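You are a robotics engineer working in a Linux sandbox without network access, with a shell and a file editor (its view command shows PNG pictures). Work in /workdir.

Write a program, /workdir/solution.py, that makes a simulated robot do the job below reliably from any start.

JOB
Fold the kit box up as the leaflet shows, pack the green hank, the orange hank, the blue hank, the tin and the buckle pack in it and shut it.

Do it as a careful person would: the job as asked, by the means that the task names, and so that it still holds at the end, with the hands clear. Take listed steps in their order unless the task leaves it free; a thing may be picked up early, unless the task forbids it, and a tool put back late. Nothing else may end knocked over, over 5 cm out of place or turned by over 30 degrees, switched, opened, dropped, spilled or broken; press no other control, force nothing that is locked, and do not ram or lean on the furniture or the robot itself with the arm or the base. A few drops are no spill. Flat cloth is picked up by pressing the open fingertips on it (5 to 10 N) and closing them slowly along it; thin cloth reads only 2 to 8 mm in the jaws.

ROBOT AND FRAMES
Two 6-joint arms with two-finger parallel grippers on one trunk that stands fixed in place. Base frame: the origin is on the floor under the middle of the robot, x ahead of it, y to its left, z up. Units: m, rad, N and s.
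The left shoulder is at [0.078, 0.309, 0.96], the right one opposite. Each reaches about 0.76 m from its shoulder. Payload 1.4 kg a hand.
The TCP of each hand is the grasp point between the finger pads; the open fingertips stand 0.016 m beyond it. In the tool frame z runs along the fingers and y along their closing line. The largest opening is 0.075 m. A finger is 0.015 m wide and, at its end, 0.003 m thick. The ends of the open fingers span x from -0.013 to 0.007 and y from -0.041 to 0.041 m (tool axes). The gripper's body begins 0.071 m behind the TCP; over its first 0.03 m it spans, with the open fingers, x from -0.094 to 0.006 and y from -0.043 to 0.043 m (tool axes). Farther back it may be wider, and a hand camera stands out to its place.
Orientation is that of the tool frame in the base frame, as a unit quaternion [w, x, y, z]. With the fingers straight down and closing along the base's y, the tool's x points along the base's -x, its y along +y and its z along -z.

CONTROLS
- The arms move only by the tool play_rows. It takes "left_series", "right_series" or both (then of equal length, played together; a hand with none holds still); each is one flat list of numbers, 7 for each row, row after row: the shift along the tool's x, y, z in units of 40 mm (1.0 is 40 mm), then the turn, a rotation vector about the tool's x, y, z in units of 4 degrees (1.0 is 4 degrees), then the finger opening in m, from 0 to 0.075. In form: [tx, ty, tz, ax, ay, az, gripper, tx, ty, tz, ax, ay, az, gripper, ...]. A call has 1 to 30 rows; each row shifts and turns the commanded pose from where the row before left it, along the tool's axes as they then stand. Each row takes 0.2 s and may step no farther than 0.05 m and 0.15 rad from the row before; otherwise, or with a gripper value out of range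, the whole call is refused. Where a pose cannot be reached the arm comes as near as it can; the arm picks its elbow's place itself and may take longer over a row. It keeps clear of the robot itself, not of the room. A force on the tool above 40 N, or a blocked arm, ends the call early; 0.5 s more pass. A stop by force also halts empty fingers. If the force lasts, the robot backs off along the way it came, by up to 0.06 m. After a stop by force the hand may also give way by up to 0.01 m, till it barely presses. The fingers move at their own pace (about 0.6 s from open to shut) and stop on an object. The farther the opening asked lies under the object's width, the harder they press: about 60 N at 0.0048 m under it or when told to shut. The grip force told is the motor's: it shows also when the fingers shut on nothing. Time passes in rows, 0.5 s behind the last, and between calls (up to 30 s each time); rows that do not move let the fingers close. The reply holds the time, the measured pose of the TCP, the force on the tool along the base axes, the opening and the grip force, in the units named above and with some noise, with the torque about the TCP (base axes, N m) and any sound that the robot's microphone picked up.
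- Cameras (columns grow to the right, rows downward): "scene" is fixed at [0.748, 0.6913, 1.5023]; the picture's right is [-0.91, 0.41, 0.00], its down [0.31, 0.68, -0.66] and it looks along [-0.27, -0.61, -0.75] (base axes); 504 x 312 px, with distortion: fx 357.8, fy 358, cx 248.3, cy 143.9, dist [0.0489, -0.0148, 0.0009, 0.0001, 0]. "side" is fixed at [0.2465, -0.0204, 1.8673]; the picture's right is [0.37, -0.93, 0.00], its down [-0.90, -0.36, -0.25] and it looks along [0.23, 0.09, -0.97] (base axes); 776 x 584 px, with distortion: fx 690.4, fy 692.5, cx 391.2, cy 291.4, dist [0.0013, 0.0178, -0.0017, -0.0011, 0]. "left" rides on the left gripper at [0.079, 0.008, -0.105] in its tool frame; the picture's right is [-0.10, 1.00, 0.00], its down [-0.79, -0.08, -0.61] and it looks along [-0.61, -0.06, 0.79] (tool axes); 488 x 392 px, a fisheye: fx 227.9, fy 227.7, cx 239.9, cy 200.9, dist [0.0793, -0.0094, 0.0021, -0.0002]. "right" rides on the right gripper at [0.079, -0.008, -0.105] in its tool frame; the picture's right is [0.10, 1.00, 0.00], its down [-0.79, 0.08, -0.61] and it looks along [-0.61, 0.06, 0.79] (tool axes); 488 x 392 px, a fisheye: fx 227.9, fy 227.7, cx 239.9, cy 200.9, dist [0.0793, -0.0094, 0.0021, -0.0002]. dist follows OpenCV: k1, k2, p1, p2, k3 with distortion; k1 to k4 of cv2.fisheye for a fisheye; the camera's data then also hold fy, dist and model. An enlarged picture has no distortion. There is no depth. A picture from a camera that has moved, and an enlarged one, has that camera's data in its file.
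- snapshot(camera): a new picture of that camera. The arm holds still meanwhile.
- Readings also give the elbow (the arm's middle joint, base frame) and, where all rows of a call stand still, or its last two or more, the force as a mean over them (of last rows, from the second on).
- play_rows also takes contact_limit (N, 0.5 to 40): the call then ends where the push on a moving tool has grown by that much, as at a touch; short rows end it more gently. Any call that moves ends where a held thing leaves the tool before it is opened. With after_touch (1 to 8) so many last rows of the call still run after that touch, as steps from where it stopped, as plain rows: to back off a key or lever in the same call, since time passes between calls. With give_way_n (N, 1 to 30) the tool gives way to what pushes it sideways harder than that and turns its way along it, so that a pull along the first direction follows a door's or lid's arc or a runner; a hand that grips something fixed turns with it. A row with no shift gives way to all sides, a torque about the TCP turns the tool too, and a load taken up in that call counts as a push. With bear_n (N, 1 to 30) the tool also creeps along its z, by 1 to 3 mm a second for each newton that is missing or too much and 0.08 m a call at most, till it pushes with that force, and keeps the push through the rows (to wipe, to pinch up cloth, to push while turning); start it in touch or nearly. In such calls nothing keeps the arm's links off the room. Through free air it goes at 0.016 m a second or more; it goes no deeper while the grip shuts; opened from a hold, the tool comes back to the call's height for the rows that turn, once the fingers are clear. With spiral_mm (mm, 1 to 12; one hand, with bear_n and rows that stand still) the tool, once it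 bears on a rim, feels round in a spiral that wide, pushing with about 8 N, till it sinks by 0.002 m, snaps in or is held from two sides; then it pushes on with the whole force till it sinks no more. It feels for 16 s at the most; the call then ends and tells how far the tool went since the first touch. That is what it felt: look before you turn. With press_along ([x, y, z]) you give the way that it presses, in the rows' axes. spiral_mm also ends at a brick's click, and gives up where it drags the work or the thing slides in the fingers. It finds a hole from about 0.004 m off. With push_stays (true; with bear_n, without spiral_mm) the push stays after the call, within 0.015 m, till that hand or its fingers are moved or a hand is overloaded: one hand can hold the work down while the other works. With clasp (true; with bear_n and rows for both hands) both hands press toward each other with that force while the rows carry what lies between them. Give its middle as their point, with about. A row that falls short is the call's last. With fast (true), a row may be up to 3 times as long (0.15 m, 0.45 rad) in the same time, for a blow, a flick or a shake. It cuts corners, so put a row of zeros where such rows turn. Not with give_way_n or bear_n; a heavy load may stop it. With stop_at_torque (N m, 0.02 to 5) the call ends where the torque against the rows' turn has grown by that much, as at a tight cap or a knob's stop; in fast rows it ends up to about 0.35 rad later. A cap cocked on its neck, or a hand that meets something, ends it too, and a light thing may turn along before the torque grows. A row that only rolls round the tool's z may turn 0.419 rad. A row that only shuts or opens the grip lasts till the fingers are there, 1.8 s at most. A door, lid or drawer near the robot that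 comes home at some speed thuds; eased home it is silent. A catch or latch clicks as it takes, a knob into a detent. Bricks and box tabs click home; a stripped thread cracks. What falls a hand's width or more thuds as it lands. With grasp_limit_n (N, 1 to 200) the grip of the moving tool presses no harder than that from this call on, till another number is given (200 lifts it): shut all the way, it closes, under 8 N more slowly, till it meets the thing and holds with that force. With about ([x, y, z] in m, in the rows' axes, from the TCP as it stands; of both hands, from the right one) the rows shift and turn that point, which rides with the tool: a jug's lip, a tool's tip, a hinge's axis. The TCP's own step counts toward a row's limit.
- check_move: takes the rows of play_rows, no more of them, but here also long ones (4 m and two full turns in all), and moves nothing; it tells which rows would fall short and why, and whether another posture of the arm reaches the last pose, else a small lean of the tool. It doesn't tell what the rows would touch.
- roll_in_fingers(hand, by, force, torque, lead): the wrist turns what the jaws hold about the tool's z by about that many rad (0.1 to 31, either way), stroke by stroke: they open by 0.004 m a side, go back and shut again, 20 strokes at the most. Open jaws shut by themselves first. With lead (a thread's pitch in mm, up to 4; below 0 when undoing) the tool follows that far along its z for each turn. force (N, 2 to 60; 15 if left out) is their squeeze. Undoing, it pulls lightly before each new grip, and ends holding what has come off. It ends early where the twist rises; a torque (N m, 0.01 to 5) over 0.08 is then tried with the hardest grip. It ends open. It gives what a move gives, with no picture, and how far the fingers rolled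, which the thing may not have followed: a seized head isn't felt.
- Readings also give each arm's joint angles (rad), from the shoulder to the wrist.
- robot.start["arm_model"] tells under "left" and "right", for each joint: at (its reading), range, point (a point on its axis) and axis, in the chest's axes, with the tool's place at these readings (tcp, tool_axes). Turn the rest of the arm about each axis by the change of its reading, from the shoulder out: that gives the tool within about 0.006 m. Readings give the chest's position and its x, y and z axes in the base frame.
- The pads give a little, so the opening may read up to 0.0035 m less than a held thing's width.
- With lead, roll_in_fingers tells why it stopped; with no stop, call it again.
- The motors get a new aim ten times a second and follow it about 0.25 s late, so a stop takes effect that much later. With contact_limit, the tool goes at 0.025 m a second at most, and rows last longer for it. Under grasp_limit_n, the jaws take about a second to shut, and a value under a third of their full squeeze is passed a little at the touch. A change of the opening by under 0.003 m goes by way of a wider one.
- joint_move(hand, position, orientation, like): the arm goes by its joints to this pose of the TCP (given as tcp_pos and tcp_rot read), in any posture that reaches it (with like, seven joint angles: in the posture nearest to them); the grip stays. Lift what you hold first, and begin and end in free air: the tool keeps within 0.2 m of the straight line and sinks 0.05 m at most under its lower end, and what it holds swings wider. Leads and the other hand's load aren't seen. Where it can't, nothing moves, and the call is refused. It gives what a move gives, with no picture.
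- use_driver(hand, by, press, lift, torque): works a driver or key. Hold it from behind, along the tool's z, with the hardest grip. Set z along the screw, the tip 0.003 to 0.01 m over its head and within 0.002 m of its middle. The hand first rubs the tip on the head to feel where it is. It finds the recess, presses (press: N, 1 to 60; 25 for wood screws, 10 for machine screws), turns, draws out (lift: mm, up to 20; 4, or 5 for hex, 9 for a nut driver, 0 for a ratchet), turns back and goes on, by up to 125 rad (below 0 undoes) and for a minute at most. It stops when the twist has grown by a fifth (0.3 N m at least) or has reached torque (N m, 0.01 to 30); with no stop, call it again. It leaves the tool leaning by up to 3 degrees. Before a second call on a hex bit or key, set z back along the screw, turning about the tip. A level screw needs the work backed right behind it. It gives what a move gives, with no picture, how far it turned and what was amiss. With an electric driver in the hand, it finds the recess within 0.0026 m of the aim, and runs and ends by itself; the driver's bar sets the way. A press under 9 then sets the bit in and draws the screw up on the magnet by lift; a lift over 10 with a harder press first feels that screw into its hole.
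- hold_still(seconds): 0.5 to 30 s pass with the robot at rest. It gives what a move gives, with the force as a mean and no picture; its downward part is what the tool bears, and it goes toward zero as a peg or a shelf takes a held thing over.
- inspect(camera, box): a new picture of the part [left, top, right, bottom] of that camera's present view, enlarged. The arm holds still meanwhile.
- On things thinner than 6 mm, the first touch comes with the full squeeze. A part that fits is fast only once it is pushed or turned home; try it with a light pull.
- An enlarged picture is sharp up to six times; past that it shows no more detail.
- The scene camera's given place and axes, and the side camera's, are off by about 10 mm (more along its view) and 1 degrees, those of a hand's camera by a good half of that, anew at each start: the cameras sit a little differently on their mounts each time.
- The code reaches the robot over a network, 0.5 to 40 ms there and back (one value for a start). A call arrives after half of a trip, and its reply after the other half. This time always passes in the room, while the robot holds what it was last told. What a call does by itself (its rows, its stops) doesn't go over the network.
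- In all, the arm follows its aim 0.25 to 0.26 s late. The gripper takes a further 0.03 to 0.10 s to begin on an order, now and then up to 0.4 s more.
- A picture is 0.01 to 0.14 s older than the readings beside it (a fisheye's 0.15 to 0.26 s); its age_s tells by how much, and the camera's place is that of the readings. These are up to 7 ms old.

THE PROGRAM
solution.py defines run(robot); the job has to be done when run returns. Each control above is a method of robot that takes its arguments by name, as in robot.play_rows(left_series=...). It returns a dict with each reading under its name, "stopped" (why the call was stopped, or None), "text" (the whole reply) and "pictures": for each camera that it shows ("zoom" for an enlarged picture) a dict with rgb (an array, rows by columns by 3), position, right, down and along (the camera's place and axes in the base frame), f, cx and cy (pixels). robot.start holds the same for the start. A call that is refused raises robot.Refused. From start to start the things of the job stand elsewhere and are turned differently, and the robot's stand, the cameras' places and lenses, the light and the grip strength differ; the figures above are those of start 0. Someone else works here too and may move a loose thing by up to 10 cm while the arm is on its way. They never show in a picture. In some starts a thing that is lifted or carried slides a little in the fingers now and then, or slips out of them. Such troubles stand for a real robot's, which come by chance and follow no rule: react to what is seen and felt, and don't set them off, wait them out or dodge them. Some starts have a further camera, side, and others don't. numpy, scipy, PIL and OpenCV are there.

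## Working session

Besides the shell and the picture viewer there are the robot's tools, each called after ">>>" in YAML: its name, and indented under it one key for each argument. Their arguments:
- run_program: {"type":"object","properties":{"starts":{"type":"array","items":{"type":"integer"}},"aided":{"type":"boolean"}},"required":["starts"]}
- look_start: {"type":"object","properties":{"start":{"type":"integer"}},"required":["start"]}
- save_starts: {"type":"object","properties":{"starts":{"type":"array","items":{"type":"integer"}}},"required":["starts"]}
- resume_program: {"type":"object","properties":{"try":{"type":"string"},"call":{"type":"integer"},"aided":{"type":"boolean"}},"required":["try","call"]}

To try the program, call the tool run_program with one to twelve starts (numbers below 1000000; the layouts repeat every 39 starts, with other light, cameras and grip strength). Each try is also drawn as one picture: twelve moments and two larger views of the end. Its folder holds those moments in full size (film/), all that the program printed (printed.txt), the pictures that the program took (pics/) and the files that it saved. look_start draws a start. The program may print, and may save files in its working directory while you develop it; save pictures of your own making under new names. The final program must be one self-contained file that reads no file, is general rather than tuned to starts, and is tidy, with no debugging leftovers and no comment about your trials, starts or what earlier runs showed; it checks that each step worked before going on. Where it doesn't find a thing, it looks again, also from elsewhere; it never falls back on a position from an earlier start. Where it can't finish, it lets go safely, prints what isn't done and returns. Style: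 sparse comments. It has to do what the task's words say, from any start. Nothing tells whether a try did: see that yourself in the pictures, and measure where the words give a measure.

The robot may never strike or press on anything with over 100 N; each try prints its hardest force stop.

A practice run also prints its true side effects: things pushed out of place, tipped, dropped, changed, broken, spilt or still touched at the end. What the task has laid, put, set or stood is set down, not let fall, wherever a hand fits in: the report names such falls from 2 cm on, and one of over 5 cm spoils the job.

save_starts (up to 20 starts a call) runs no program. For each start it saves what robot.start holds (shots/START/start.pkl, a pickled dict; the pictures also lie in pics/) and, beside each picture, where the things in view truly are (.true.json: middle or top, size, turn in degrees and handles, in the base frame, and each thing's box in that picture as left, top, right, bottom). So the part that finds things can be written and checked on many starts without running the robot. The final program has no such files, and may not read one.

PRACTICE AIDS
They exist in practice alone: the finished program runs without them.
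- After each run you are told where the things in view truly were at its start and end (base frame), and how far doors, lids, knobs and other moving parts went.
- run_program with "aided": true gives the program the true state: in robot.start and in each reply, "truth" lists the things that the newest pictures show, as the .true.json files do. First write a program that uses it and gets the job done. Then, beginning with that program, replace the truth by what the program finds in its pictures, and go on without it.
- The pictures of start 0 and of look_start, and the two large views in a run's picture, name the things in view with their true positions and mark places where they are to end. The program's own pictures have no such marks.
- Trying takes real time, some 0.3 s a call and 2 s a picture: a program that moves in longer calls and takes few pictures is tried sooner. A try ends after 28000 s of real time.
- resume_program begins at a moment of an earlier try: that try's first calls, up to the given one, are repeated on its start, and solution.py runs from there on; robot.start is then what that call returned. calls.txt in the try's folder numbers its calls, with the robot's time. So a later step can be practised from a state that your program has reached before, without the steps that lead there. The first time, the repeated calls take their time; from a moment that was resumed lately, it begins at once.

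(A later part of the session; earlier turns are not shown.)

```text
truly, at the start (base frame, m): kit box middle [0.458, 0.003, 0.741], turned 13.0 degrees; green hank middle [0.351, -0.283, 0.75], turned -86.0 degrees; kit box inside top [0.457, 0.005, 0.743], turned 13.0 degrees; orange hank middle [0.529, -0.334, 0.75], turned 61.0 degrees; blue hank middle [0.378, 0.403, 0.75], turned -10.0 degrees; tin middle [0.643, -0.269, 0.749], turned 69.0 degrees; buckle pack middle [0.524, 0.357, 0.749], turned 37.0 degrees; kit box left front ear middle [0.358, -0.131, 0.741], turned to -0.0 degrees (shut 90.0, open 0.0); kit box left lid wing middle [0.294, 0.185, 0.741], turned to 0.0 degrees (shut 90.0, open 0.0); kit box lid middle [0.409, 0.209, 0.741], turned to 0.0 degrees (shut 90.0, open 0.0); kit box back wall middle [0.433, 0.109, 0.741], turned to -0.0 degrees (shut 90.0, open 0.0); kit box left back ear middle [0.309, 0.079, 0.741], turned to 0.0 degrees (shut 90.0, open 0.0); kit box lid flap middle [0.387, 0.305, 0.741], turned to 0.0 degrees (shut 90.0, open 0.0); kit box inner wall middle [0.496, -0.16, 0.741], turned to -0.0 degrees (shut 90.0, open 0.0); kit box wall top middle [0.49, -0.131, 0.741], turned to -0.0 degrees (shut 90.0, open 0.0); kit box front wall middle [0.483, -0.102, 0.741], turned to -0.0 degrees (shut 90.0, open 0.0)
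truly, at the end (base frame, m): kit box middle [0.402, -0.033, 0.741], turned 0.0 degrees; green hank middle [0.335, -0.029, 0.753], turned 90.0 degrees; kit box inside top [0.402, -0.031, 0.743], turned 0.0 degrees; orange hank middle [0.37, -0.029, 0.753], turned 92.0 degrees; blue hank middle [0.399, -0.028, 0.753], turned -89.0 degrees; tin middle [0.456, -0.064, 0.752], turned 160.0 degrees; buckle pack middle [0.451, 0.002, 0.752], turned -86.0 degrees; cord end fuser plug middle [0.33, 0.553, 0.83], turned 180.0 degrees; kit box wall top middle [0.402, -0.111, 0.795], turned to 86.5 degrees (shut 90.0, open 0.0); kit box left front ear middle [0.33, -0.111, 0.768], turned to 89.6 degrees (shut 90.0, open 0.0); kit box front wall middle [0.402, -0.114, 0.768], turned to 89.5 degrees (shut 90.0, open 0.0); kit box inner wall middle [0.402, -0.107, 0.769], turned to 92.8 degrees (shut 90.0, open 0.0); kit box lid flap middle [0.402, -0.103, 0.766], turned to 85.1 degrees (shut 90.0, open 0.0); kit box right front ear middle [0.474, -0.111, 0.768], turned to 89.6 degrees (shut 90.0, open 0.0); kit box left back ear middle [0.329, 0.045, 0.768], turned to 89.9 degrees (shut 90.0, open 0.0); kit box back wall middle [0.401, 0.05, 0.768], turned to 87.8 degrees (shut 90.0, open 0.0)
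truly, parts that move: kit box left front ear turns from 90 (shut) to 0 (open) degrees: -0 at the start, -46.3 to 172 on the way, 89.6 at the end; kit box left lid wing turns from 90 (shut) to 0 (open) degrees: 0 at the start, 0 to 172 on the way, 90.6 at the end; kit box lid turns from 90 (shut) to 0 (open) degrees: 0 at the start, -13.1 to 94.7 on the way, 94.7 at the end; kit box back wall turns from 90 (shut) to 0 (open) degrees: -0 at the start, -1.3 to 90.6 on the way, 87.8 at the end; kit box left back ear turns from 90 (shut) to 0 (open) degrees: 0 at the start, -46.3 to 172 on the way, 89.9 at the end; kit box lid flap turns from 90 (shut) to 0 (open) degrees: 0 at the start, 0 to 115.8 on the way, 85.1 at the end; kit box inner wall turns from 90 (shut) to 0 (open) degrees: -0 at the start, -0.1 to 122.8 on the way, 92.8 at the end; kit box wall top turns from 90 (shut) to 0 (open) degrees: -0 at the start, -0 to 88.4 on the way, 86.5 at the end
The box is folded, packed and shut.

start 1159: the program ran to its end; ended at 787 s after 577 calls; force stops 0; side effects: none; picture: runs/115_start1159/film.png
truly, at the start (base frame, m): kit box middle [0.461, -0.102, 0.741], turned 17.0 degrees; green hank middle [0.397, -0.511, 0.75], turned 172.0 degrees; kit box inside top [0.461, -0.1, 0.743], turned 17.0 degrees; orange hank middle [0.57, -0.403, 0.75], turned 75.0 degrees; blue hank middle [0.503, 0.351, 0.75], turned -170.0 degrees; tin middle [0.368, -0.402, 0.749], turned 52.0 degrees; buckle pack middle [0.541, 0.252, 0.749], turned -48.0 degrees; cord end fuser plug middle [0.38, 0.503, 0.83], turned 180.0 degrees; kit box left front ear middle [0.372, -0.243, 0.741], turned to -0.0 degrees (shut 90.0, open 0.0); cord end fuser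 cord middle [0.379, 0.591, 0.76]; kit box left side middle [0.339, -0.141, 0.741], turned to 0.0 degrees (shut 90.0, open 0.0); kit box wall top middle [0.503, -0.234, 0.741], turned to -0.0 degrees (shut 90.0, open 0.0); kit box front wall middle [0.494, -0.205, 0.741], turned to -0.0 degrees (shut 90.0, open 0.0); top right parts cabinet drawer middle [0.595, 0.615, 0.904], slid to 0.0 (shut 0.0, open 0.125); kit box inner wall middle [0.512, -0.262, 0.741], turned to -0.0 degrees (shut 90.0, open 0.0); middle right parts cabinet drawer middle [0.595, 0.615, 0.84], slid to 0.0 (shut 0.0, open 0.125)
truly, at the end (base frame, m): kit box middle [0.418, -0.095, 0.741], turned -1.0 degrees; green hank middle [0.351, -0.092, 0.753], turned -91.0 degrees; kit box inside top [0.418, -0.093, 0.743], turned -1.0 degrees; orange hank middle [0.384, -0.093, 0.753], turned 95.0 degrees; blue hank middle [0.42, -0.086, 0.753], turned 79.0 degrees; tin middle [0.471, -0.115, 0.752], turned 141.0 degrees; buckle pack middle [0.479, -0.061, 0.752], turned -2.0 degrees; cord end fuser plug middle [0.38, 0.503, 0.83], turned 180.0 degrees; kit box wall top middle [0.417, -0.173, 0.795], turned to 86.3 degrees (shut 90.0, open 0.0); kit box left front ear middle [0.345, -0.172, 0.768], turned to 89.6 degrees (shut 90.0, open 0.0); kit box front wall middle [0.417, -0.176, 0.768], turned to 89.5 degrees (shut 90.0, open 0.0); kit box inner wall middle [0.417, -0.169, 0.769], turned to 93.0 degrees (shut 90.0, open 0.0); kit box lid flap middle [0.417, -0.165, 0.766], turned to 85.1 degrees (shut 90.0, open 0.0); kit box right front ear middle [0.489, -0.174, 0.768], turned to 89.6 degrees (shut 90.0, open 0.0); kit box left side middle [0.317, -0.093, 0.768], turned to 89.7 degrees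 (shut 90.0, open 0.0); kit box left lid wing middle [0.322, -0.088, 0.771], turned to 90.5 degrees (shut 90.0, open 0.0)
truly, parts that move: kit box left front ear turns from 90 (shut) to 0 (open) degrees: -0 at the start, -27.8 to 172 on the way, 89.6 at the end; kit box left side turns from 90 (shut) to 0 (open) degrees: 0 at the start, 0 to 148.3 on the way, 89.7 at the end; kit box wall top turns from 90 (shut) to 0 (open) degrees: -0 at the start, -0 to 87.9 on the way, 86.3 at the end; kit box front wall turns from 90 (shut) to 0 (open) degrees: -0 at the start, -1.9 to 90.6 on the way, 89.5 at the end; top right parts cabinet drawer slides from 0 (shut) to 125 (open) mm: 0 at the start, 0 to 0 on the way, 0 at the end; kit box inner wall turns from 90 (shut) to 0 (open) degrees: -0 at the start, -0 to 124 on the way, 93 at the end; middle right parts cabinet drawer slides from 0 (shut) to 125 (open) mm: 0 at the start, 0 to 0 on the way, 0 at the end; kit box lid flap turns from 90 (shut) to 0 (open) degrees: 0 at the start, 0 to 112.8 on the way, 85.1 at the end
The box is folded, packed and shut.

start 1160: the program ran to its end; ended at 748 s after 556 calls; force stops 1, the hardest at 40 N; side effects: none; picture: runs/115_start1160/film.png
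truly, at the start (base frame, m): kit box middle [0.449, 0.023, 0.741], turned 6.0 degrees; green hank middle [0.424, -0.261, 0.75], turned -37.0 degrees; kit box inside top [0.449, 0.024, 0.743], turned 6.0 degrees; orange hank middle [0.417, -0.386, 0.75], turned -12.0 degrees; blue hank middle [0.683, 0.364, 0.75], turned -7.0 degrees; tin middle [0.513, -0.34, 0.749], turned 92.0 degrees; buckle pack middle [0.444, 0.483, 0.749], turned 131.0 degrees; kit box left back ear middle [0.31, 0.116, 0.741], turned to 0.0 degrees (shut 90.0, open 0.0); kit box left front ear middle [0.333, -0.098, 0.741], turned to -0.0 degrees (shut 90.0, open 0.0); kit box left lid wing middle [0.309, 0.224, 0.741], turned to 0.0 degrees (shut 90.0, open 0.0); kit box back wall middle [0.437, 0.13, 0.741], turned to -0.0 degrees (shut 90.0, open 0.0); kit box left side middle [0.321, 0.009, 0.741], turned to 0.0 degrees (shut 90.0, open 0.0); kit box lid middle [0.427, 0.233, 0.741], turned to 0.0 degrees (shut 90.0, open 0.0); kit box inner wall middle [0.466, -0.144, 0.741], turned to -0.0 degrees (shut 90.0, open 0.0); kit box wall top middle [0.463, -0.115, 0.741], turned to -0.0 degrees (shut 90.0, open 0.0); kit box front wall middle [0.46, -0.085, 0.741], turned to -0.0 degrees (shut 90.0, open 0.0)
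truly, at the end (base frame, m): kit box middle [0.404, -0.021, 0.741], turned -2.0 degrees; green hank middle [0.336, -0.015, 0.753], turned 89.0 degrees; kit box inside top [0.404, -0.02, 0.743], turned -2.0 degrees; orange hank middle [0.367, -0.019, 0.753], turned 94.0 degrees; blue hank middle [0.404, -0.008, 0.753], turned -102.0 degrees; tin middle [0.455, -0.041, 0.752], turned 179.0 degrees; buckle pack middle [0.457, 0.007, 0.752], turned 86.0 degrees; kit box wall top middle [0.402, -0.1, 0.795], turned to 87.2 degrees (shut 90.0, open 0.0); kit box left front ear middle [0.329, -0.098, 0.768], turned to 89.6 degrees (shut 90.0, open 0.0); kit box front wall middle [0.402, -0.103, 0.768], turned to 89.5 degrees (shut 90.0, open 0.0); kit box inner wall middle [0.402, -0.096, 0.769], turned to 92.0 degrees (shut 90.0, open 0.0); kit box lid flap middle [0.402, -0.092, 0.766], turned to 85.1 degrees (shut 90.0, open 0.0); kit box left back ear middle [0.334, 0.059, 0.768], turned to 89.7 degrees (shut 90.0, open 0.0); kit box right front ear middle [0.474, -0.102, 0.768], turned to 89.6 degrees (shut 90.0, open 0.0); kit box back wall middle [0.406, 0.061, 0.768], turned to 87.8 degrees (shut 90.0, open 0.0); kit box lid middle [0.404, -0.014, 0.791], turned to 94.7 degrees (shut 90.0, open 0.0)
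truly, parts that move: kit box left back ear turns from 90 (shut) to 0 (open) degrees: 0 at the start, -61.1 to 172 on the way, 89.7 at the end; kit box left front ear turns from 90 (shut) to 0 (open) degrees: -0 at the start, -61.2 to 172 on the way, 89.6 at the end; kit box left lid wing turns from 90 (shut) to 0 (open) degrees: 0 at the start, 0 to 172 on the way, 90.5 at the end; kit box back wall turns from 90 (shut) to 0 (open) degrees: -0 at the start, -1.4 to 90.6 on the way, 87.8 at the end; kit box left side turns from 90 (shut) to 0 (open) degrees: 0 at the start, 0 to 155.8 on the way, 89.1 at the end; kit box lid turns from 90 (shut) to 0 (open) degrees: 0 at the start, -8 to 94.7 on the way, 94.7 at the end; kit box inner wall turns from 90 (shut) to 0 (open) degrees: -0 at the start, -0 to 123.9 on the way, 92 at the end; kit box wall top turns from 90 (shut) to 0 (open) degrees: -0 at the start, -0 to 88.4 on the way, 87.2 at the end
The box is folded, packed and shut.

start 1161: the program ran to its end; ended at 836 s after 611 calls; force stops 3, the hardest at 40 N; side effects: none; picture: runs/115_start1161/film.png
truly, at the start (base frame, m): kit box middle [0.362, -0.04, 0.741], turned -28.0 degrees; green hank middle [0.265, -0.401, 0.75], turned -77.0 degrees; kit box inside top [0.362, -0.039, 0.743], turned -28.0 degrees; orange hank middle [0.342, -0.331, 0.75], turned -72.0 degrees; blue hank middle [0.278, 0.292, 0.75], turned 102.0 degrees; tin middle [0.586, -0.256, 0.749], turned -19.0 degrees; buckle pack middle [0.426, 0.337, 0.749], turned -18.0 degrees; kit box right front ear middle [0.423, -0.196, 0.741], turned to -0.0 degrees (shut 90.0, open 0.0); kit box left side middle [0.249, 0.02, 0.741], turned to 0.0 degrees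 (shut 90.0, open 0.0); kit box inner wall middle [0.282, -0.188, 0.741], turned to -0.0 degrees (shut 90.0, open 0.0); kit box wall top middle [0.296, -0.162, 0.741], turned to -0.0 degrees (shut 90.0, open 0.0); kit box left back ear middle [0.3, 0.115, 0.741], turned to 0.0 degrees (shut 90.0, open 0.0); kit box front wall middle [0.31, -0.136, 0.741], turned to -0.0 degrees (shut 90.0, open 0.0); kit box left front ear middle [0.198, -0.074, 0.741], turned to -0.0 degrees (shut 90.0, open 0.0); kit box back wall middle [0.413, 0.055, 0.741], turned to -0.0 degrees (shut 90.0, open 0.0); kit box right side middle [0.474, -0.101, 0.741], turned to 0.0 degrees (shut 90.0, open 0.0)
truly, at the end (base frame, m): kit box middle [0.421, -0.081, 0.741], turned -4.0 degrees; green hank middle [0.348, -0.078, 0.753], turned 87.0 degrees; kit box inside top [0.421, -0.079, 0.743], turned -4.0 degrees; orange hank middle [0.39, -0.075, 0.753], turned 85.0 degrees; blue hank middle [0.421, -0.075, 0.753], turned 80.0 degrees; tin middle [0.471, -0.109, 0.752], turned 67.0 degrees; buckle pack middle [0.474, -0.053, 0.752], turned -93.0 degrees; kit box wall top middle [0.415, -0.159, 0.795], turned to 86.0 degrees (shut 90.0, open 0.0); kit box left front ear middle [0.343, -0.154, 0.768], turned to 89.6 degrees (shut 90.0, open 0.0); kit box front wall middle [0.414, -0.163, 0.768], turned to 89.5 degrees (shut 90.0, open 0.0); kit box inner wall middle [0.415, -0.156, 0.769], turned to 93.2 degrees (shut 90.0, open 0.0); kit box lid flap middle [0.415, -0.151, 0.766], turned to 85.1 degrees (shut 90.0, open 0.0); kit box right front ear middle [0.487, -0.165, 0.768], turned to 89.6 degrees (shut 90.0, open 0.0); kit box lid middle [0.421, -0.074, 0.791], turned to 94.7 degrees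 (shut 90.0, open 0.0); kit box left side middle [0.319, -0.073, 0.768], turned to 89.7 degrees (shut 90.0, open 0.0); kit box left lid wing middle [0.325, -0.069, 0.771], turned to 90.5 degrees (shut 90.0, open 0.0)
truly, parts that move: kit box right front ear turns from 90 (shut) to 0 (open) degrees: -0 at the start, -72.8 to 172 on the way, 89.6 at the end; kit box left side turns from 90 (shut) to 0 (open) degrees: 0 at the start, 0 to 147.7 on the way, 89.7 at the end; kit box inner wall turns from 90 (shut) to 0 (open) degrees: -0 at the start, -0 to 123.9 on the way, 93.2 at the end; kit box wall top turns from 90 (shut) to 0 (open) degrees: -0 at the start, -0 to 87.9 on the way, 86 at the end; kit box left back ear turns from 90 (shut) to 0 (open) degrees: 0 at the start, -31.1 to 172 on the way, 89.8 at the end; kit box front wall turns from 90 (shut) to 0 (open) degrees: -0 at the start, -2.4 to 90.7 on the way, 89.5 at the end; kit box left front ear turns from 90 (shut) to 0 (open) degrees: -0 at the start, -31.2 to 172 on the way, 89.6 at the end; kit box back wall turns from 90 (shut) to 0 (open) degrees: -0 at the start, -1 to 90.6 on the way, 87.8 at the end
The box is folded, packed and shut.

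start 1162: the program ran to its end; ended at 827 s after 619 calls; force stops 1, the hardest at 40 N; side effects: none; picture: runs/115_start1162/film.png
truly, at the start (base frame, m): kit box middle [0.352, -0.062, 0.741], turned -13.0 degrees; green hank middle [0.413, -0.416, 0.75], turned -146.0 degrees; kit box inside top [0.352, -0.06, 0.743], turned -13.0 degrees; orange hank middle [0.27, -0.388, 0.75], turned 87.0 degrees; blue hank middle [0.292, 0.337, 0.75], turned -120.0 degrees; tin middle [0.366, -0.313, 0.749], turned -27.0 degrees; buckle pack middle [0.591, 0.269, 0.749], turned 92.0 degrees; cord end fuser plug middle [0.23, 0.553, 0.83], turned 180.0 degrees; kit box inner wall middle [0.315, -0.225, 0.741], turned to -0.0 degrees (shut 90.0, open 0.0); kit box wall top middle [0.321, -0.197, 0.741], turned to -0.0 degrees (shut 90.0, open 0.0); kit box right front ear middle [0.453, -0.195, 0.741], turned to -0.0 degrees (shut 90.0, open 0.0); kit box front wall middle [0.328, -0.168, 0.741], turned to -0.0 degrees (shut 90.0, open 0.0); kit box right side middle [0.477, -0.09, 0.741], turned to 0.0 degrees (shut 90.0, open 0.0); kit box left front ear middle [0.203, -0.139, 0.741], turned to -0.0 degrees (shut 90.0, open 0.0); kit box lid flap middle [0.42, 0.24, 0.741], turned to 0.0 degrees (shut 90.0, open 0.0); cord end fuser cord middle [0.229, 0.641, 0.76]
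truly, at the end (base frame, m): kit box middle [0.405, -0.055, 0.741], turned -2.0 degrees; green hank middle [0.336, -0.047, 0.753], turned -92.0 degrees; kit box inside top [0.406, -0.053, 0.743], turned -2.0 degrees; orange hank middle [0.372, -0.05, 0.753], turned 90.0 degrees; blue hank middle [0.407, -0.043, 0.753], turned 87.0 degrees; tin middle [0.458, -0.078, 0.752], turned 62.0 degrees; buckle pack middle [0.457, -0.024, 0.752], turned 89.0 degrees; kit box wall top middle [0.403, -0.133, 0.795], turned to 87.4 degrees (shut 90.0, open 0.0); kit box left front ear middle [0.331, -0.131, 0.768], turned to 89.6 degrees (shut 90.0, open 0.0); kit box front wall middle [0.403, -0.137, 0.768], turned to 89.5 degrees (shut 90.0, open 0.0); kit box inner wall middle [0.403, -0.13, 0.769], turned to 91.8 degrees (shut 90.0, open 0.0); kit box lid flap middle [0.403, -0.125, 0.766], turned to 85.1 degrees (shut 90.0, open 0.0); cord end fuser plug middle [0.23, 0.553, 0.83], turned 180.0 degrees; kit box right front ear middle [0.475, -0.135, 0.768], turned to 89.6 degrees (shut 90.0, open 0.0); kit box lid middle [0.406, -0.048, 0.791], turned to 94.7 degrees (shut 90.0, open 0.0); kit box left side middle [0.304, -0.052, 0.768], turned to 89.7 degrees (shut 90.0, open 0.0)
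truly, parts that move: kit box inner wall turns from 90 (shut) to 0 (open) degrees: -0 at the start, -0 to 122.7 on the way, 91.8 at the end; kit box wall top turns from 90 (shut) to 0 (open) degrees: -0 at the start, -0 to 88.9 on the way, 87.4 at the end; kit box right front ear turns from 90 (shut) to 0 (open) degrees: -0 at the start, -27.9 to 172 on the way, 89.6 at the end; kit box front wall turns from 90 (shut) to 0 (open) degrees: -0 at the start, -1.9 to 90.6 on the way, 89.5 at the end; kit box right side turns from 90 (shut) to 0 (open) degrees: 0 at the start, 0 to 146.9 on the way, 89.7 at the end; kit box left front ear turns from 90 (shut) to 0 (open) degrees: -0 at the start, -34.1 to 172 on the way, 89.6 at the end; kit box lid flap turns from 90 (shut) to 0 (open) degrees: 0 at the start, 0 to 112.7 on the way, 85.1 at the end; kit box left lid wing turns from 90 (shut) to 0 (open) degrees: 0 at the start, 0 to 172 on the way, 90.1 at the end
The box is folded, packed and shut.

start 1163: the program ran to its end; ended at 886 s after 647 calls; force stops 1, the hardest at 40 N; side effects: none; picture: runs/115_start1163/film.png
truly, at the start (base frame, m): kit box middle [0.503, 0.058, 0.741], turned -178.0 degrees; green hank middle [0.45, -0.37, 0.75], turned -122.0 degrees; kit box inside top [0.503, 0.056, 0.743], turned -178.0 degrees; orange hank middle [0.549, -0.488, 0.75], turned 168.0 degrees; blue hank middle [0.374, 0.252, 0.75], turned -97.0 degrees; tin middle [0.591, -0.414, 0.749], turned 74.0 degrees; buckle pack middle [0.643, 0.319, 0.749], turned 69.0 degrees; kit box right lid wing middle [0.394, -0.161, 0.741], turned to 0.0 degrees (shut 90.0, open 0.0); charging pad plug middle [0.15, 0.553, 0.83], turned 180.0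 degrees; cord end fuser plug middle [0.43, 0.553, 0.83], turned 180.0 degrees; kit box right back ear middle [0.379, -0.054, 0.741], turned to 0.0 degrees (shut 90.0, open 0.0); kit box lid middle [0.511, -0.153, 0.741], turned to 0.0 degrees (shut 90.0, open 0.0); kit box lid flap middle [0.515, -0.251, 0.741], turned to 0.0 degrees (shut 90.0, open 0.0); kit box back wall middle [0.507, -0.05, 0.741], turned to -0.0 degrees (shut 90.0, open 0.0); kit box right side middle [0.375, 0.053, 0.741], turned to 0.0 degrees (shut 90.0, open 0.0); cord end fuser cord middle [0.429, 0.641, 0.76]
truly, at the end (base frame, m): kit box middle [0.46, 0.053, 0.741], turned -178.0 degrees; kit box inside top [0.46, 0.051, 0.743], turned -178.0 degrees; orange hank middle [0.48, 0.047, 0.753], turned -90.0 degrees; blue hank middle [0.516, 0.056, 0.753], turned -86.0 degrees; tin middle [0.401, 0.083, 0.752], turned 168.0 degrees; buckle pack middle [0.406, 0.018, 0.752], turned -88.0 degrees; kit box right front ear middle [0.384, 0.128, 0.768], turned to 89.6 degrees (shut 90.0, open 0.0); kit box wall top middle [0.456, 0.131, 0.795], turned to 85.5 degrees (shut 90.0, open 0.0); cord end fuser plug middle [0.43, 0.553, 0.83], turned 180.0 degrees; kit box front wall middle [0.456, 0.135, 0.768], turned to 89.5 degrees (shut 90.0, open 0.0); kit box inner wall middle [0.456, 0.127, 0.769], turned to 93.7 degrees (shut 90.0, open 0.0); kit box lid flap middle [0.457, 0.123, 0.766], turned to 85.1 degrees (shut 90.0, open 0.0); kit box right side middle [0.358, 0.048, 0.768], turned to 89.7 degrees (shut 90.0, open 0.0); kit box left front ear middle [0.528, 0.134, 0.767], turned to 89.6 degrees (shut 90.0, open 0.0); kit box right lid wing middle [0.363, 0.044, 0.771], turned to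 90.2 degrees (shut 90.0, open 0.0); kit box lid middle [0.46, 0.046, 0.791], turned to 94.7 degrees (shut 90.0, open 0.0)
truly, parts that move: kit box right lid wing turns from 90 (shut) to 0 (open) degrees: 0 at the start, 0 to 172 on the way, 90.2 at the end; kit box right back ear turns from 90 (shut) to 0 (open) degrees: 0 at the start, -73.2 to 172 on the way, 89.7 at the end; kit box lid turns from 90 (shut) to 0 (open) degrees: 0 at the start, -5.7 to 94.7 on the way, 94.7 at the end; kit box lid flap turns from 90 (shut) to 0 (open) degrees: 0 at the start, 0 to 117.7 on the way, 85.1 at the end; kit box back wall turns from 90 (shut) to 0 (open) degrees: -0 at the start, -0.5 to 90.6 on the way, 87.8 at the end; kit box right side turns from 90 (shut) to 0 (open) degrees: 0 at the start, 0 to 159.4 on the way, 89.7 at the end; kit box right front ear turns from 90 (shut) to 0 (open) degrees: -0 at the start, -73.2 to 172 on the way, 89.6 at the end; kit box inner wall turns from 90 (shut) to 0 (open) degrees: -0 at the start, -0.1 to 123.6 on the way, 93.7 at the end
The box is folded, packed and shut.

start 1164: the program ran to its end; ended at 872 s after 628 calls; force stops 0; side effects: none; picture: runs/115_start1164/film.png
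truly, at the start (base frame, m): kit box middle [0.486, -0.071, 0.741], turned -19.0 degrees; green hank middle [0.555, -0.312, 0.75], turned 46.0 degrees; kit box inside top [0.486, -0.069, 0.743], turned -19.0 degrees; orange hank middle [0.483, -0.417, 0.75], turned 59.0 degrees; blue hank middle [0.676, 0.377, 0.75], turned 72.0 degrees; tin middle [0.689, -0.279, 0.749], turned -105.0 degrees; buckle pack middle [0.491, 0.388, 0.749], turned -76.0 degrees; kit box left front ear middle [0.33, -0.131, 0.741], turned to -0.0 degrees (shut 90.0, open 0.0); kit box left side middle [0.365, -0.029, 0.741], turned to 0.0 degrees (shut 90.0, open 0.0); cord end fuser plug middle [0.38, 0.603, 0.83], turned 180.0 degrees; kit box wall top middle [0.441, -0.201, 0.741], turned to -0.0 degrees (shut 90.0, open 0.0); kit box front wall middle [0.451, -0.173, 0.741], turned to -0.0 degrees (shut 90.0, open 0.0); kit box inner wall middle [0.432, -0.229, 0.741], turned to -0.0 degrees (shut 90.0, open 0.0); charging pad plug middle [0.1, 0.603, 0.83], turned 180.0 degrees; kit box left back ear middle [0.399, 0.073, 0.741], turned to 0.0 degrees (shut 90.0, open 0.0); kit box back wall middle [0.521, 0.032, 0.741], turned to -0.0 degrees (shut 90.0, open 0.0)
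truly, at the end (base frame, m): kit box middle [0.405, -0.056, 0.741], turned 4.0 degrees; green hank middle [0.334, -0.059, 0.753], turned 89.0 degrees; kit box inside top [0.405, -0.054, 0.743], turned 4.0 degrees; orange hank middle [0.382, -0.06, 0.757], turned -87.0 degrees; blue hank middle [0.406, -0.056, 0.753], turned -87.0 degrees; tin middle [0.459, -0.082, 0.752], turned -43.0 degrees; buckle pack middle [0.452, -0.013, 0.752], turned 94.0 degrees; kit box wall top middle [0.41, -0.134, 0.795], turned to 86.2 degrees (shut 90.0, open 0.0); kit box left front ear middle [0.338, -0.139, 0.768], turned to 89.6 degrees (shut 90.0, open 0.0); kit box front wall middle [0.41, -0.138, 0.768], turned to 89.5 degrees (shut 90.0, open 0.0); kit box inner wall middle [0.41, -0.131, 0.769], turned to 93.0 degrees (shut 90.0, open 0.0); kit box lid flap middle [0.409, -0.126, 0.766], turned to 85.1 degrees (shut 90.0, open 0.0); kit box right front ear middle [0.482, -0.13, 0.768], turned to 89.6 degrees (shut 90.0, open 0.0); kit box left side middle [0.304, -0.063, 0.768], turned to 89.7 degrees (shut 90.0, open 0.0); cord end fuser plug middle [0.38, 0.603, 0.83], turned 180.0 degrees; kit box left lid wing middle [0.308, -0.058, 0.771], turned to 90.3 degrees (shut 90.0, open 0.0)
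truly, parts that move: kit box left front ear turns from 90 (shut) to 0 (open) degrees: -0 at the start, -75.5 to 172 on the way, 89.6 at the end; kit box left side turns from 90 (shut) to 0 (open) degrees: 0 at the start, 0 to 161.7 on the way, 89.7 at the end; kit box wall top turns from 90 (shut) to 0 (open) degrees: -0 at the start, -0 to 87.7 on the way, 86.2 at the end; kit box front wall turns from 90 (shut) to 0 (open) degrees: -0 at the start, -2.1 to 90.6 on the way, 89.5 at the end; kit box inner wall turns from 90 (shut) to 0 (open) degrees: -0 at the start, -0 to 122.9 on the way, 93 at the end; kit box left back ear turns from 90 (shut) to 0 (open) degrees: 0 at the start, -75.8 to 172 on the way, 89.7 at the end; kit box back wall turns from 90 (shut) to 0 (open) degrees: -0 at the start, -0.2 to 90.6 on the way, 87.8 at the end; kit box left lid wing turns from 90 (shut) to 0 (open) degrees: 0 at the start, 0 to 172 on the way, 90.3 at the end
The box is folded, packed and shut.

start 1165: the program ran to its end; ended at 868 s after 631 calls; force stops 1, the hardest at 40 N; side effects: none; picture: runs/115_start1165/film.png
truly, at the start (base frame, m): kit box middle [0.402, -0.013, 0.741], turned 18.0 degrees; green hank middle [0.406, -0.353, 0.75], turned 84.0 degrees; kit box inside top [0.402, -0.011, 0.743], turned 18.0 degrees; orange hank middle [0.463, -0.339, 0.75], turned 89.0 degrees; blue hank middle [0.371, 0.389, 0.75], turned -153.0 degrees; tin middle [0.667, -0.325, 0.749], turned 50.0 degrees; buckle pack middle [0.462, 0.328, 0.749], turned 93.0 degrees; kit box left front ear middle [0.314, -0.155, 0.741], turned to -0.0 degrees (shut 90.0, open 0.0); kit box left side middle [0.281, -0.052, 0.741], turned to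 0.0 degrees (shut 90.0, open 0.0); kit box left back ear middle [0.248, 0.05, 0.741], turned to 0.0 degrees (shut 90.0, open 0.0); kit box left lid wing middle [0.225, 0.155, 0.741], turned to 0.0 degrees (shut 90.0, open 0.0); kit box front wall middle [0.436, -0.116, 0.741], turned to -0.0 degrees (shut 90.0, open 0.0); kit box wall top middle [0.445, -0.144, 0.741], turned to -0.0 degrees (shut 90.0, open 0.0); kit box back wall middle [0.369, 0.09, 0.741], turned to -0.0 degrees (shut 90.0, open 0.0); kit box lid middle [0.337, 0.188, 0.741], turned to -0.0 degrees (shut 90.0, open 0.0); kit box inner wall middle [0.454, -0.172, 0.741], turned to -0.0 degrees (shut 90.0, open 0.0)
truly, at the end (base frame, m): kit box middle [0.407, -0.067, 0.741], turned 3.0 degrees; green hank middle [0.337, -0.07, 0.753], turned -87.0 degrees; kit box inside top [0.407, -0.065, 0.743], turned 3.0 degrees; orange hank middle [0.366, -0.064, 0.753], turned 94.0 degrees; blue hank middle [0.405, -0.061, 0.753], turned 89.0 degrees; tin middle [0.462, -0.095, 0.752], turned 142.0 degrees; buckle pack middle [0.456, -0.029, 0.752], turned 93.0 degrees; kit box wall top middle [0.411, -0.145, 0.795], turned to 86.5 degrees (shut 90.0, open 0.0); kit box left front ear middle [0.34, -0.149, 0.767], turned to 89.6 degrees (shut 90.0, open 0.0); kit box front wall middle [0.412, -0.148, 0.768], turned to 89.5 degrees (shut 90.0, open 0.0); kit box inner wall middle [0.411, -0.141, 0.769], turned to 92.7 degrees (shut 90.0, open 0.0); kit box lid flap middle [0.411, -0.137, 0.766], turned to 85.1 degrees (shut 90.0, open 0.0); kit box right front ear middle [0.484, -0.141, 0.768], turned to 89.6 degrees (shut 90.0, open 0.0); kit box left side middle [0.306, -0.072, 0.768], turned to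 91.0 degrees (shut 90.0, open 0.0); kit box left lid wing middle [0.31, -0.067, 0.771], turned to 90.9 degrees (shut 90.0, open 0.0); cord end fuser plug middle [0.33, 0.603, 0.83], turned 180.0 degrees
truly, parts that move: kit box left front ear turns from 90 (shut) to 0 (open) degrees: -0 at the start, -69.9 to 100.6 on the way, 89.6 at the end; kit box left side turns from 90 (shut) to 0 (open) degrees: 0 at the start, 0 to 158.4 on the way, 91 at the end; kit box left back ear turns from 90 (shut) to 0 (open) degrees: 0 at the start, -69.9 to 172 on the way, 89.7 at the end; kit box left lid wing turns from 90 (shut) to 0 (open) degrees: 0 at the start, 0 to 172 on the way, 90.9 at the end; kit box front wall turns from 90 (shut) to 0 (open) degrees: -0 at the start, -2.5 to 91.9 on the way, 89.5 at the end; kit box wall top turns from 90 (shut) to 0 (open) degrees: -0 at the start, -0 to 88.9 on the way, 86.5 at the end; kit box back wall turns from 90 (shut) to 0 (open) degrees: -0 at the start, -1.3 to 90.6 on the way, 87.8 at the end; kit box lid turns from 90 (shut) to 0 (open) degrees: -0 at the start, -6.2 to 94.7 on the way, 94.7 at the end
The box is folded, packed and shut.

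start 1166: the program ran to its end; ended at 781 s after 576 calls; force stops 2, the hardest at 40 N; side effects: none; picture: runs/115_start1166/film.png
truly, at the start (base frame, m): kit box middle [0.361, 0.077, 0.741], turned -14.0 degrees; green hank middle [0.258, -0.269, 0.75], turned 75.0 degrees; kit box inside top [0.362, 0.078, 0.743], turned -14.0 degrees; orange hank middle [0.402, -0.293, 0.75], turned -85.0 degrees; blue hank middle [0.278, 0.45, 0.75], turned 140.0 degrees; tin middle [0.472, -0.211, 0.749], turned -13.0 degrees; buckle pack middle [0.371, 0.48, 0.749], turned -42.0 degrees; kit box inner wall middle [0.32, -0.086, 0.741], turned to -0.0 degrees (shut 90.0, open 0.0); kit box wall top middle [0.327, -0.057, 0.741], turned to -0.0 degrees (shut 90.0, open 0.0); kit box front wall middle [0.335, -0.028, 0.741], turned to -0.0 degrees (shut 90.0, open 0.0); kit box back wall middle [0.388, 0.182, 0.741], turned to -0.0 degrees (shut 90.0, open 0.0); kit box left back ear middle [0.263, 0.212, 0.741], turned to 0.0 degrees (shut 90.0, open 0.0); kit box lid middle [0.413, 0.281, 0.741], turned to 0.0 degrees (shut 90.0, open 0.0); kit box left lid wing middle [0.3, 0.314, 0.741], turned to 0.0 degrees (shut 90.0, open 0.0); kit box right front ear middle [0.459, -0.059, 0.741], turned to -0.0 degrees (shut 90.0, open 0.0); kit box left front ear middle [0.211, 0.004, 0.741], turned to -0.0 degrees (shut 90.0, open 0.0)
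truly, at the end (base frame, m): kit box middle [0.399, 0.004, 0.741], turned 8.0 degrees; green hank middle [0.327, -0.001, 0.753], turned 96.0 degrees; kit box inside top [0.399, 0.006, 0.743], turned 8.0 degrees; orange hank middle [0.365, 0.004, 0.753], turned -85.0 degrees; blue hank middle [0.397, 0.007, 0.753], turned 94.0 degrees; tin middle [0.454, -0.011, 0.752], turned 86.0 degrees; buckle pack middle [0.444, 0.043, 0.752], turned -82.0 degrees; kit box left front ear middle [0.339, -0.083, 0.768], turned to 89.6 degrees (shut 90.0, open 0.0); kit box wall top middle [0.41, -0.073, 0.795], turned to 86.5 degrees (shut 90.0, open 0.0); kit box back wall middle [0.388, 0.086, 0.768], turned to 87.8 degrees (shut 90.0, open 0.0); kit box left back ear middle [0.317, 0.072, 0.768], turned to 89.7 degrees (shut 90.0, open 0.0); kit box front wall middle [0.411, -0.077, 0.768], turned to 89.5 degrees (shut 90.0, open 0.0); kit box inner wall middle [0.41, -0.069, 0.769], turned to 92.7 degrees (shut 90.0, open 0.0); kit box right back ear middle [0.46, 0.092, 0.768], turned to 89.7 degrees (shut 90.0, open 0.0); kit box lid flap middle [0.409, -0.065, 0.766], turned to 85.1 degrees (shut 90.0, open 0.0); kit box lid middle [0.398, 0.011, 0.791], turned to 94.7 degrees (shut 90.0, open 0.0)
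truly, parts that move: kit box inner wall turns from 90 (shut) to 0 (open) degrees: -0 at the start, -0 to 122.6 on the way, 92.7 at the end; kit box wall top turns from 90 (shut) to 0 (open) degrees: -0 at the start, -0 to 87.9 on the way, 86.5 at the end; kit box front wall turns from 90 (shut) to 0 (open) degrees: -0 at the start, -1.8 to 90.6 on the way, 89.5 at the end; kit box back wall turns from 90 (shut) to 0 (open) degrees: -0 at the start, -0.4 to 90.6 on the way, 87.8 at the end; kit box left back ear turns from 90 (shut) to 0 (open) degrees: 0 at the start, -28.2 to 172.1 on the way, 89.7 at the end; kit box lid turns from 90 (shut) to 0 (open) degrees: 0 at the start, -5.7 to 94.7 on the way, 94.7 at the end; kit box left lid wing turns from 90 (shut) to 0 (open) degrees: 0 at the start, 0 to 172 on the way, 94.2 at the end; kit box right front ear turns from 90 (shut) to 0 (open) degrees: -0 at the start, -23.3 to 172 on the way, 89.6 at the end
The box is folded, packed and shut.
```

```bash
cd /workdir; cmp solution.py /tmp/solution_115.py && echo same; ls runs/115_start1163 | head -20; ls runs/115_start1163/pics | tail -40; tail -40 runs/115_start1163/printed.txt; cat dev/sheet.py
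```

```text
same
calls.txt
film
film.png
pics
printed.txt
solution.py
554_right.json
554_right.png
558_right.json
558_right.png
565_left.json
565_left.png
568_right.json
568_right.png
572_right.json
572_right.png
579_right.json
579_right.png
589_right.json
589_right.png
599_right.json
599_right.png
609_right.json
609_right.png
617_left.json
617_left.png
626_left.json
626_left.png
635_right.json
635_right.png
644_right.json
644_right.png
655_left.json
655_left.png
662_left.json
662_left.png
669_left.json
669_left.png
675_right.json
675_right.png
676_left.json
676_left.png
687_left.json
687_left.png
698_left.json
698_left.png
The box is folded, packed and shut.
import cv2,numpy as np,glob,sys
run,a,b=sys.argv[1],int(sys.argv[2]),int(sys.argv[3])
n=lambda f:int(f.split('/')[-1].split('_')[0])
fs=[f for f in sorted(glob.glob(f'runs/{run}/pics/*.png'),key=n) if a<=n(f)<=b][:12]
ims=[cv2.resize(cv2.putText(cv2.imread(f),f.split('/')[-1],(5,20),0,.6,(0,255,0),2),None,fx=.8,fy=.8,interpolation=cv2.INTER_AREA) for f in fs]
ims+=[ims[0]*0]*(-len(ims)%4)
cv2.imwrite('my/sheet.png',np.vstack([np.hstack(ims[i:i+4]) for i in range(0,len(ims),4)]))
```

```bash
cd /workdir; ls runs/115_start1163/pics | grep png | tr '\n' ' '; python3 dev/sheet.py 115_start1163 560 660
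```

```text
000_left.png 000_right.png 000_scene.png 000_side.png 003_left.png 004_right.png 007_left.png 008_right.png 012_left.png 013_right.png 017_left.png 018_right.png 023_left.png 024_right.png 028_left.png 035_left.png 039_left.png 046_left.png 050_left.png 057_left.png 062_left.png 070_left.png 074_left.png 079_left.png 084_left.png 089_left.png 095_right.png 101_right.png 107_right.png 114_right.png 120_left.png 126_right.png 131_left.png 137_left.png 144_right.png 149_right.png 155_right.png 160_right.png 165_left.png 180_left.png 187_right.png 190_left.png 191_right.png 194_left.png 195_right.png 198_left.png 199_right.png 206_left.png 210_left.png 214_left.png 220_left.png 224_left.png 236_left.png 242_right.png 245_left.png 256_left.png 262_left.png 265_left.png 269_left.png 277_right.png 280_left.png 281_left.png 286_left.png 290_left.png 292_left.png 295_left.png 297_left.png 302_left.png 304_left.png 308_left.png 314_left.png 319_right.png 321_right.png 325_right.png 332_left.png 335_right.png 336_right.png 341_right.png 345_right.png 347_right.png 351_right.png 357_left.png 360_right.png 361_right.png 366_right.png 373_right.png 376_left.png 381_left.png 387_right.png 392_right.png 397_right.png 402_left.png 406_left.png 411_right.png 416_right.png 422_right.png 425_left.png 442_left.png 448_right.png 454_right.png 459_right.png 464_right.png 470_left.png 474_right.png 479_right.png 481_right.png 487_right.png 492_right.png 496_right.png 502_right.png 506_right.png 511_right.png 517_left.png 520_right.png 523_right.png 524_right.png 530_right.png 535_right.png 539_right.png 544_right.png 550_left.png 554_right.png 558_right.png 565_left.png 568_right.png 572_right.png 579_right.png 589_right.png 599_right.png 609_right.png 617_left.png 626_left.png 635_right.png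 644_right.png 655_left.png 662_left.png 669_left.png 675_right.png 676_left.png 687_left.png 698_left.png 
```

View /workdir/my/sheet.png

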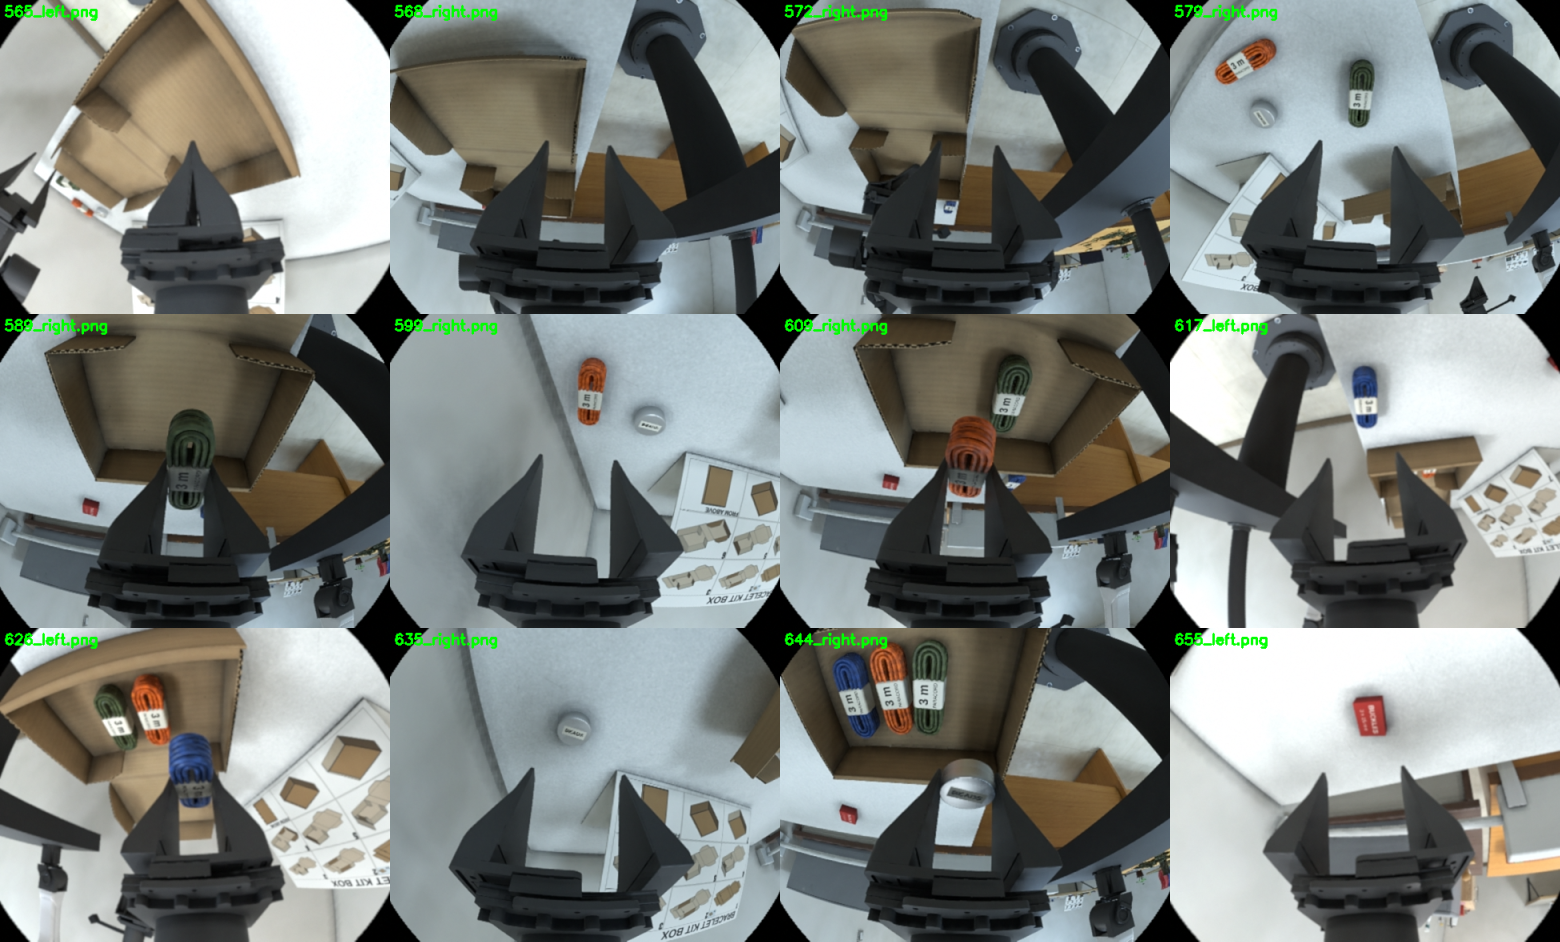

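View /workdir/runs/115_start1163/film.png

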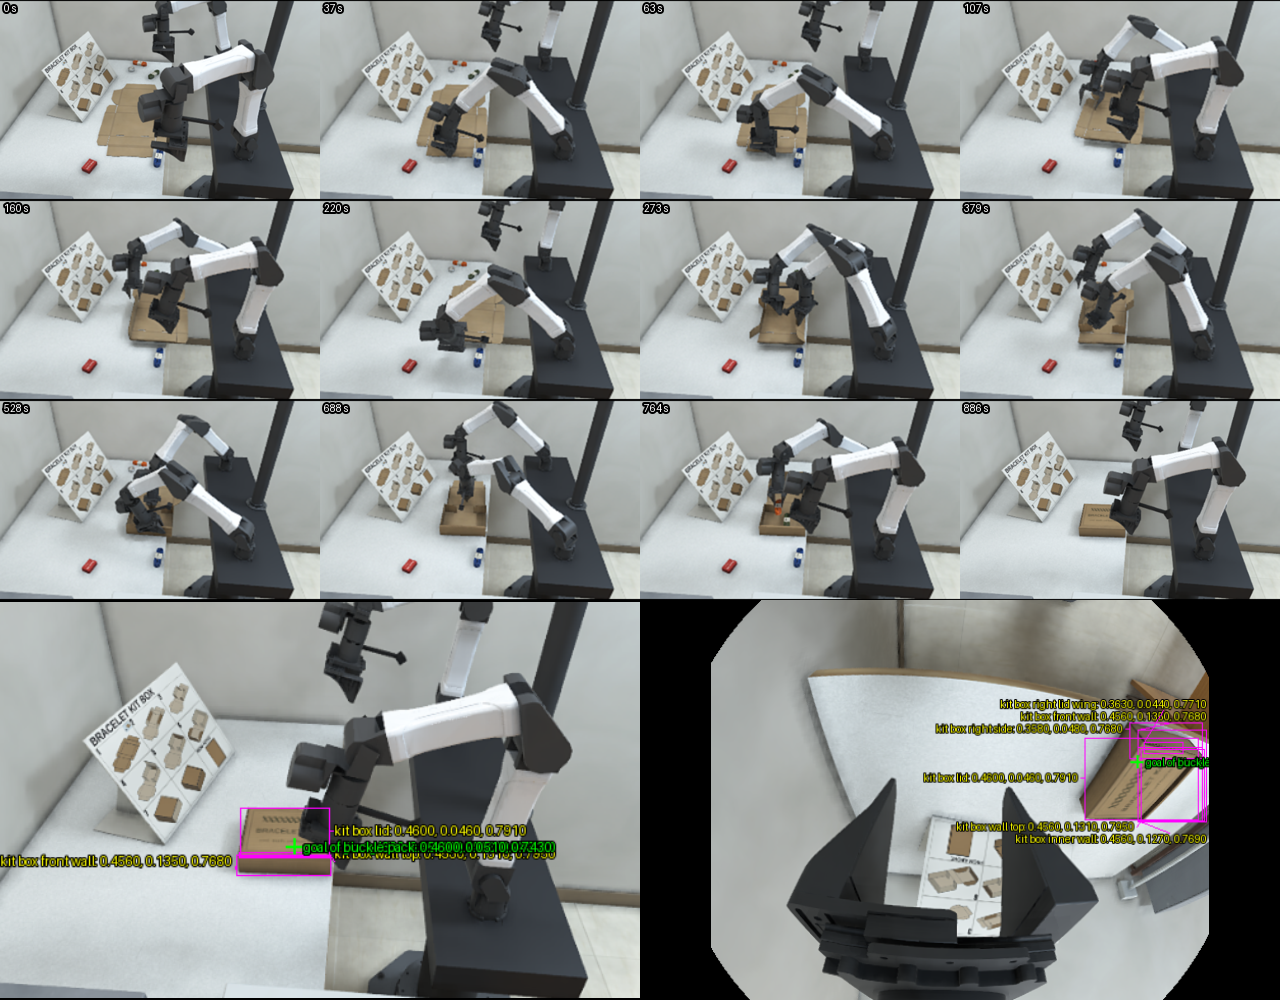

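```bash
cd /workdir; python3 dev/sheet.py 115_start1163 660 720
```

```text
(no output)
```

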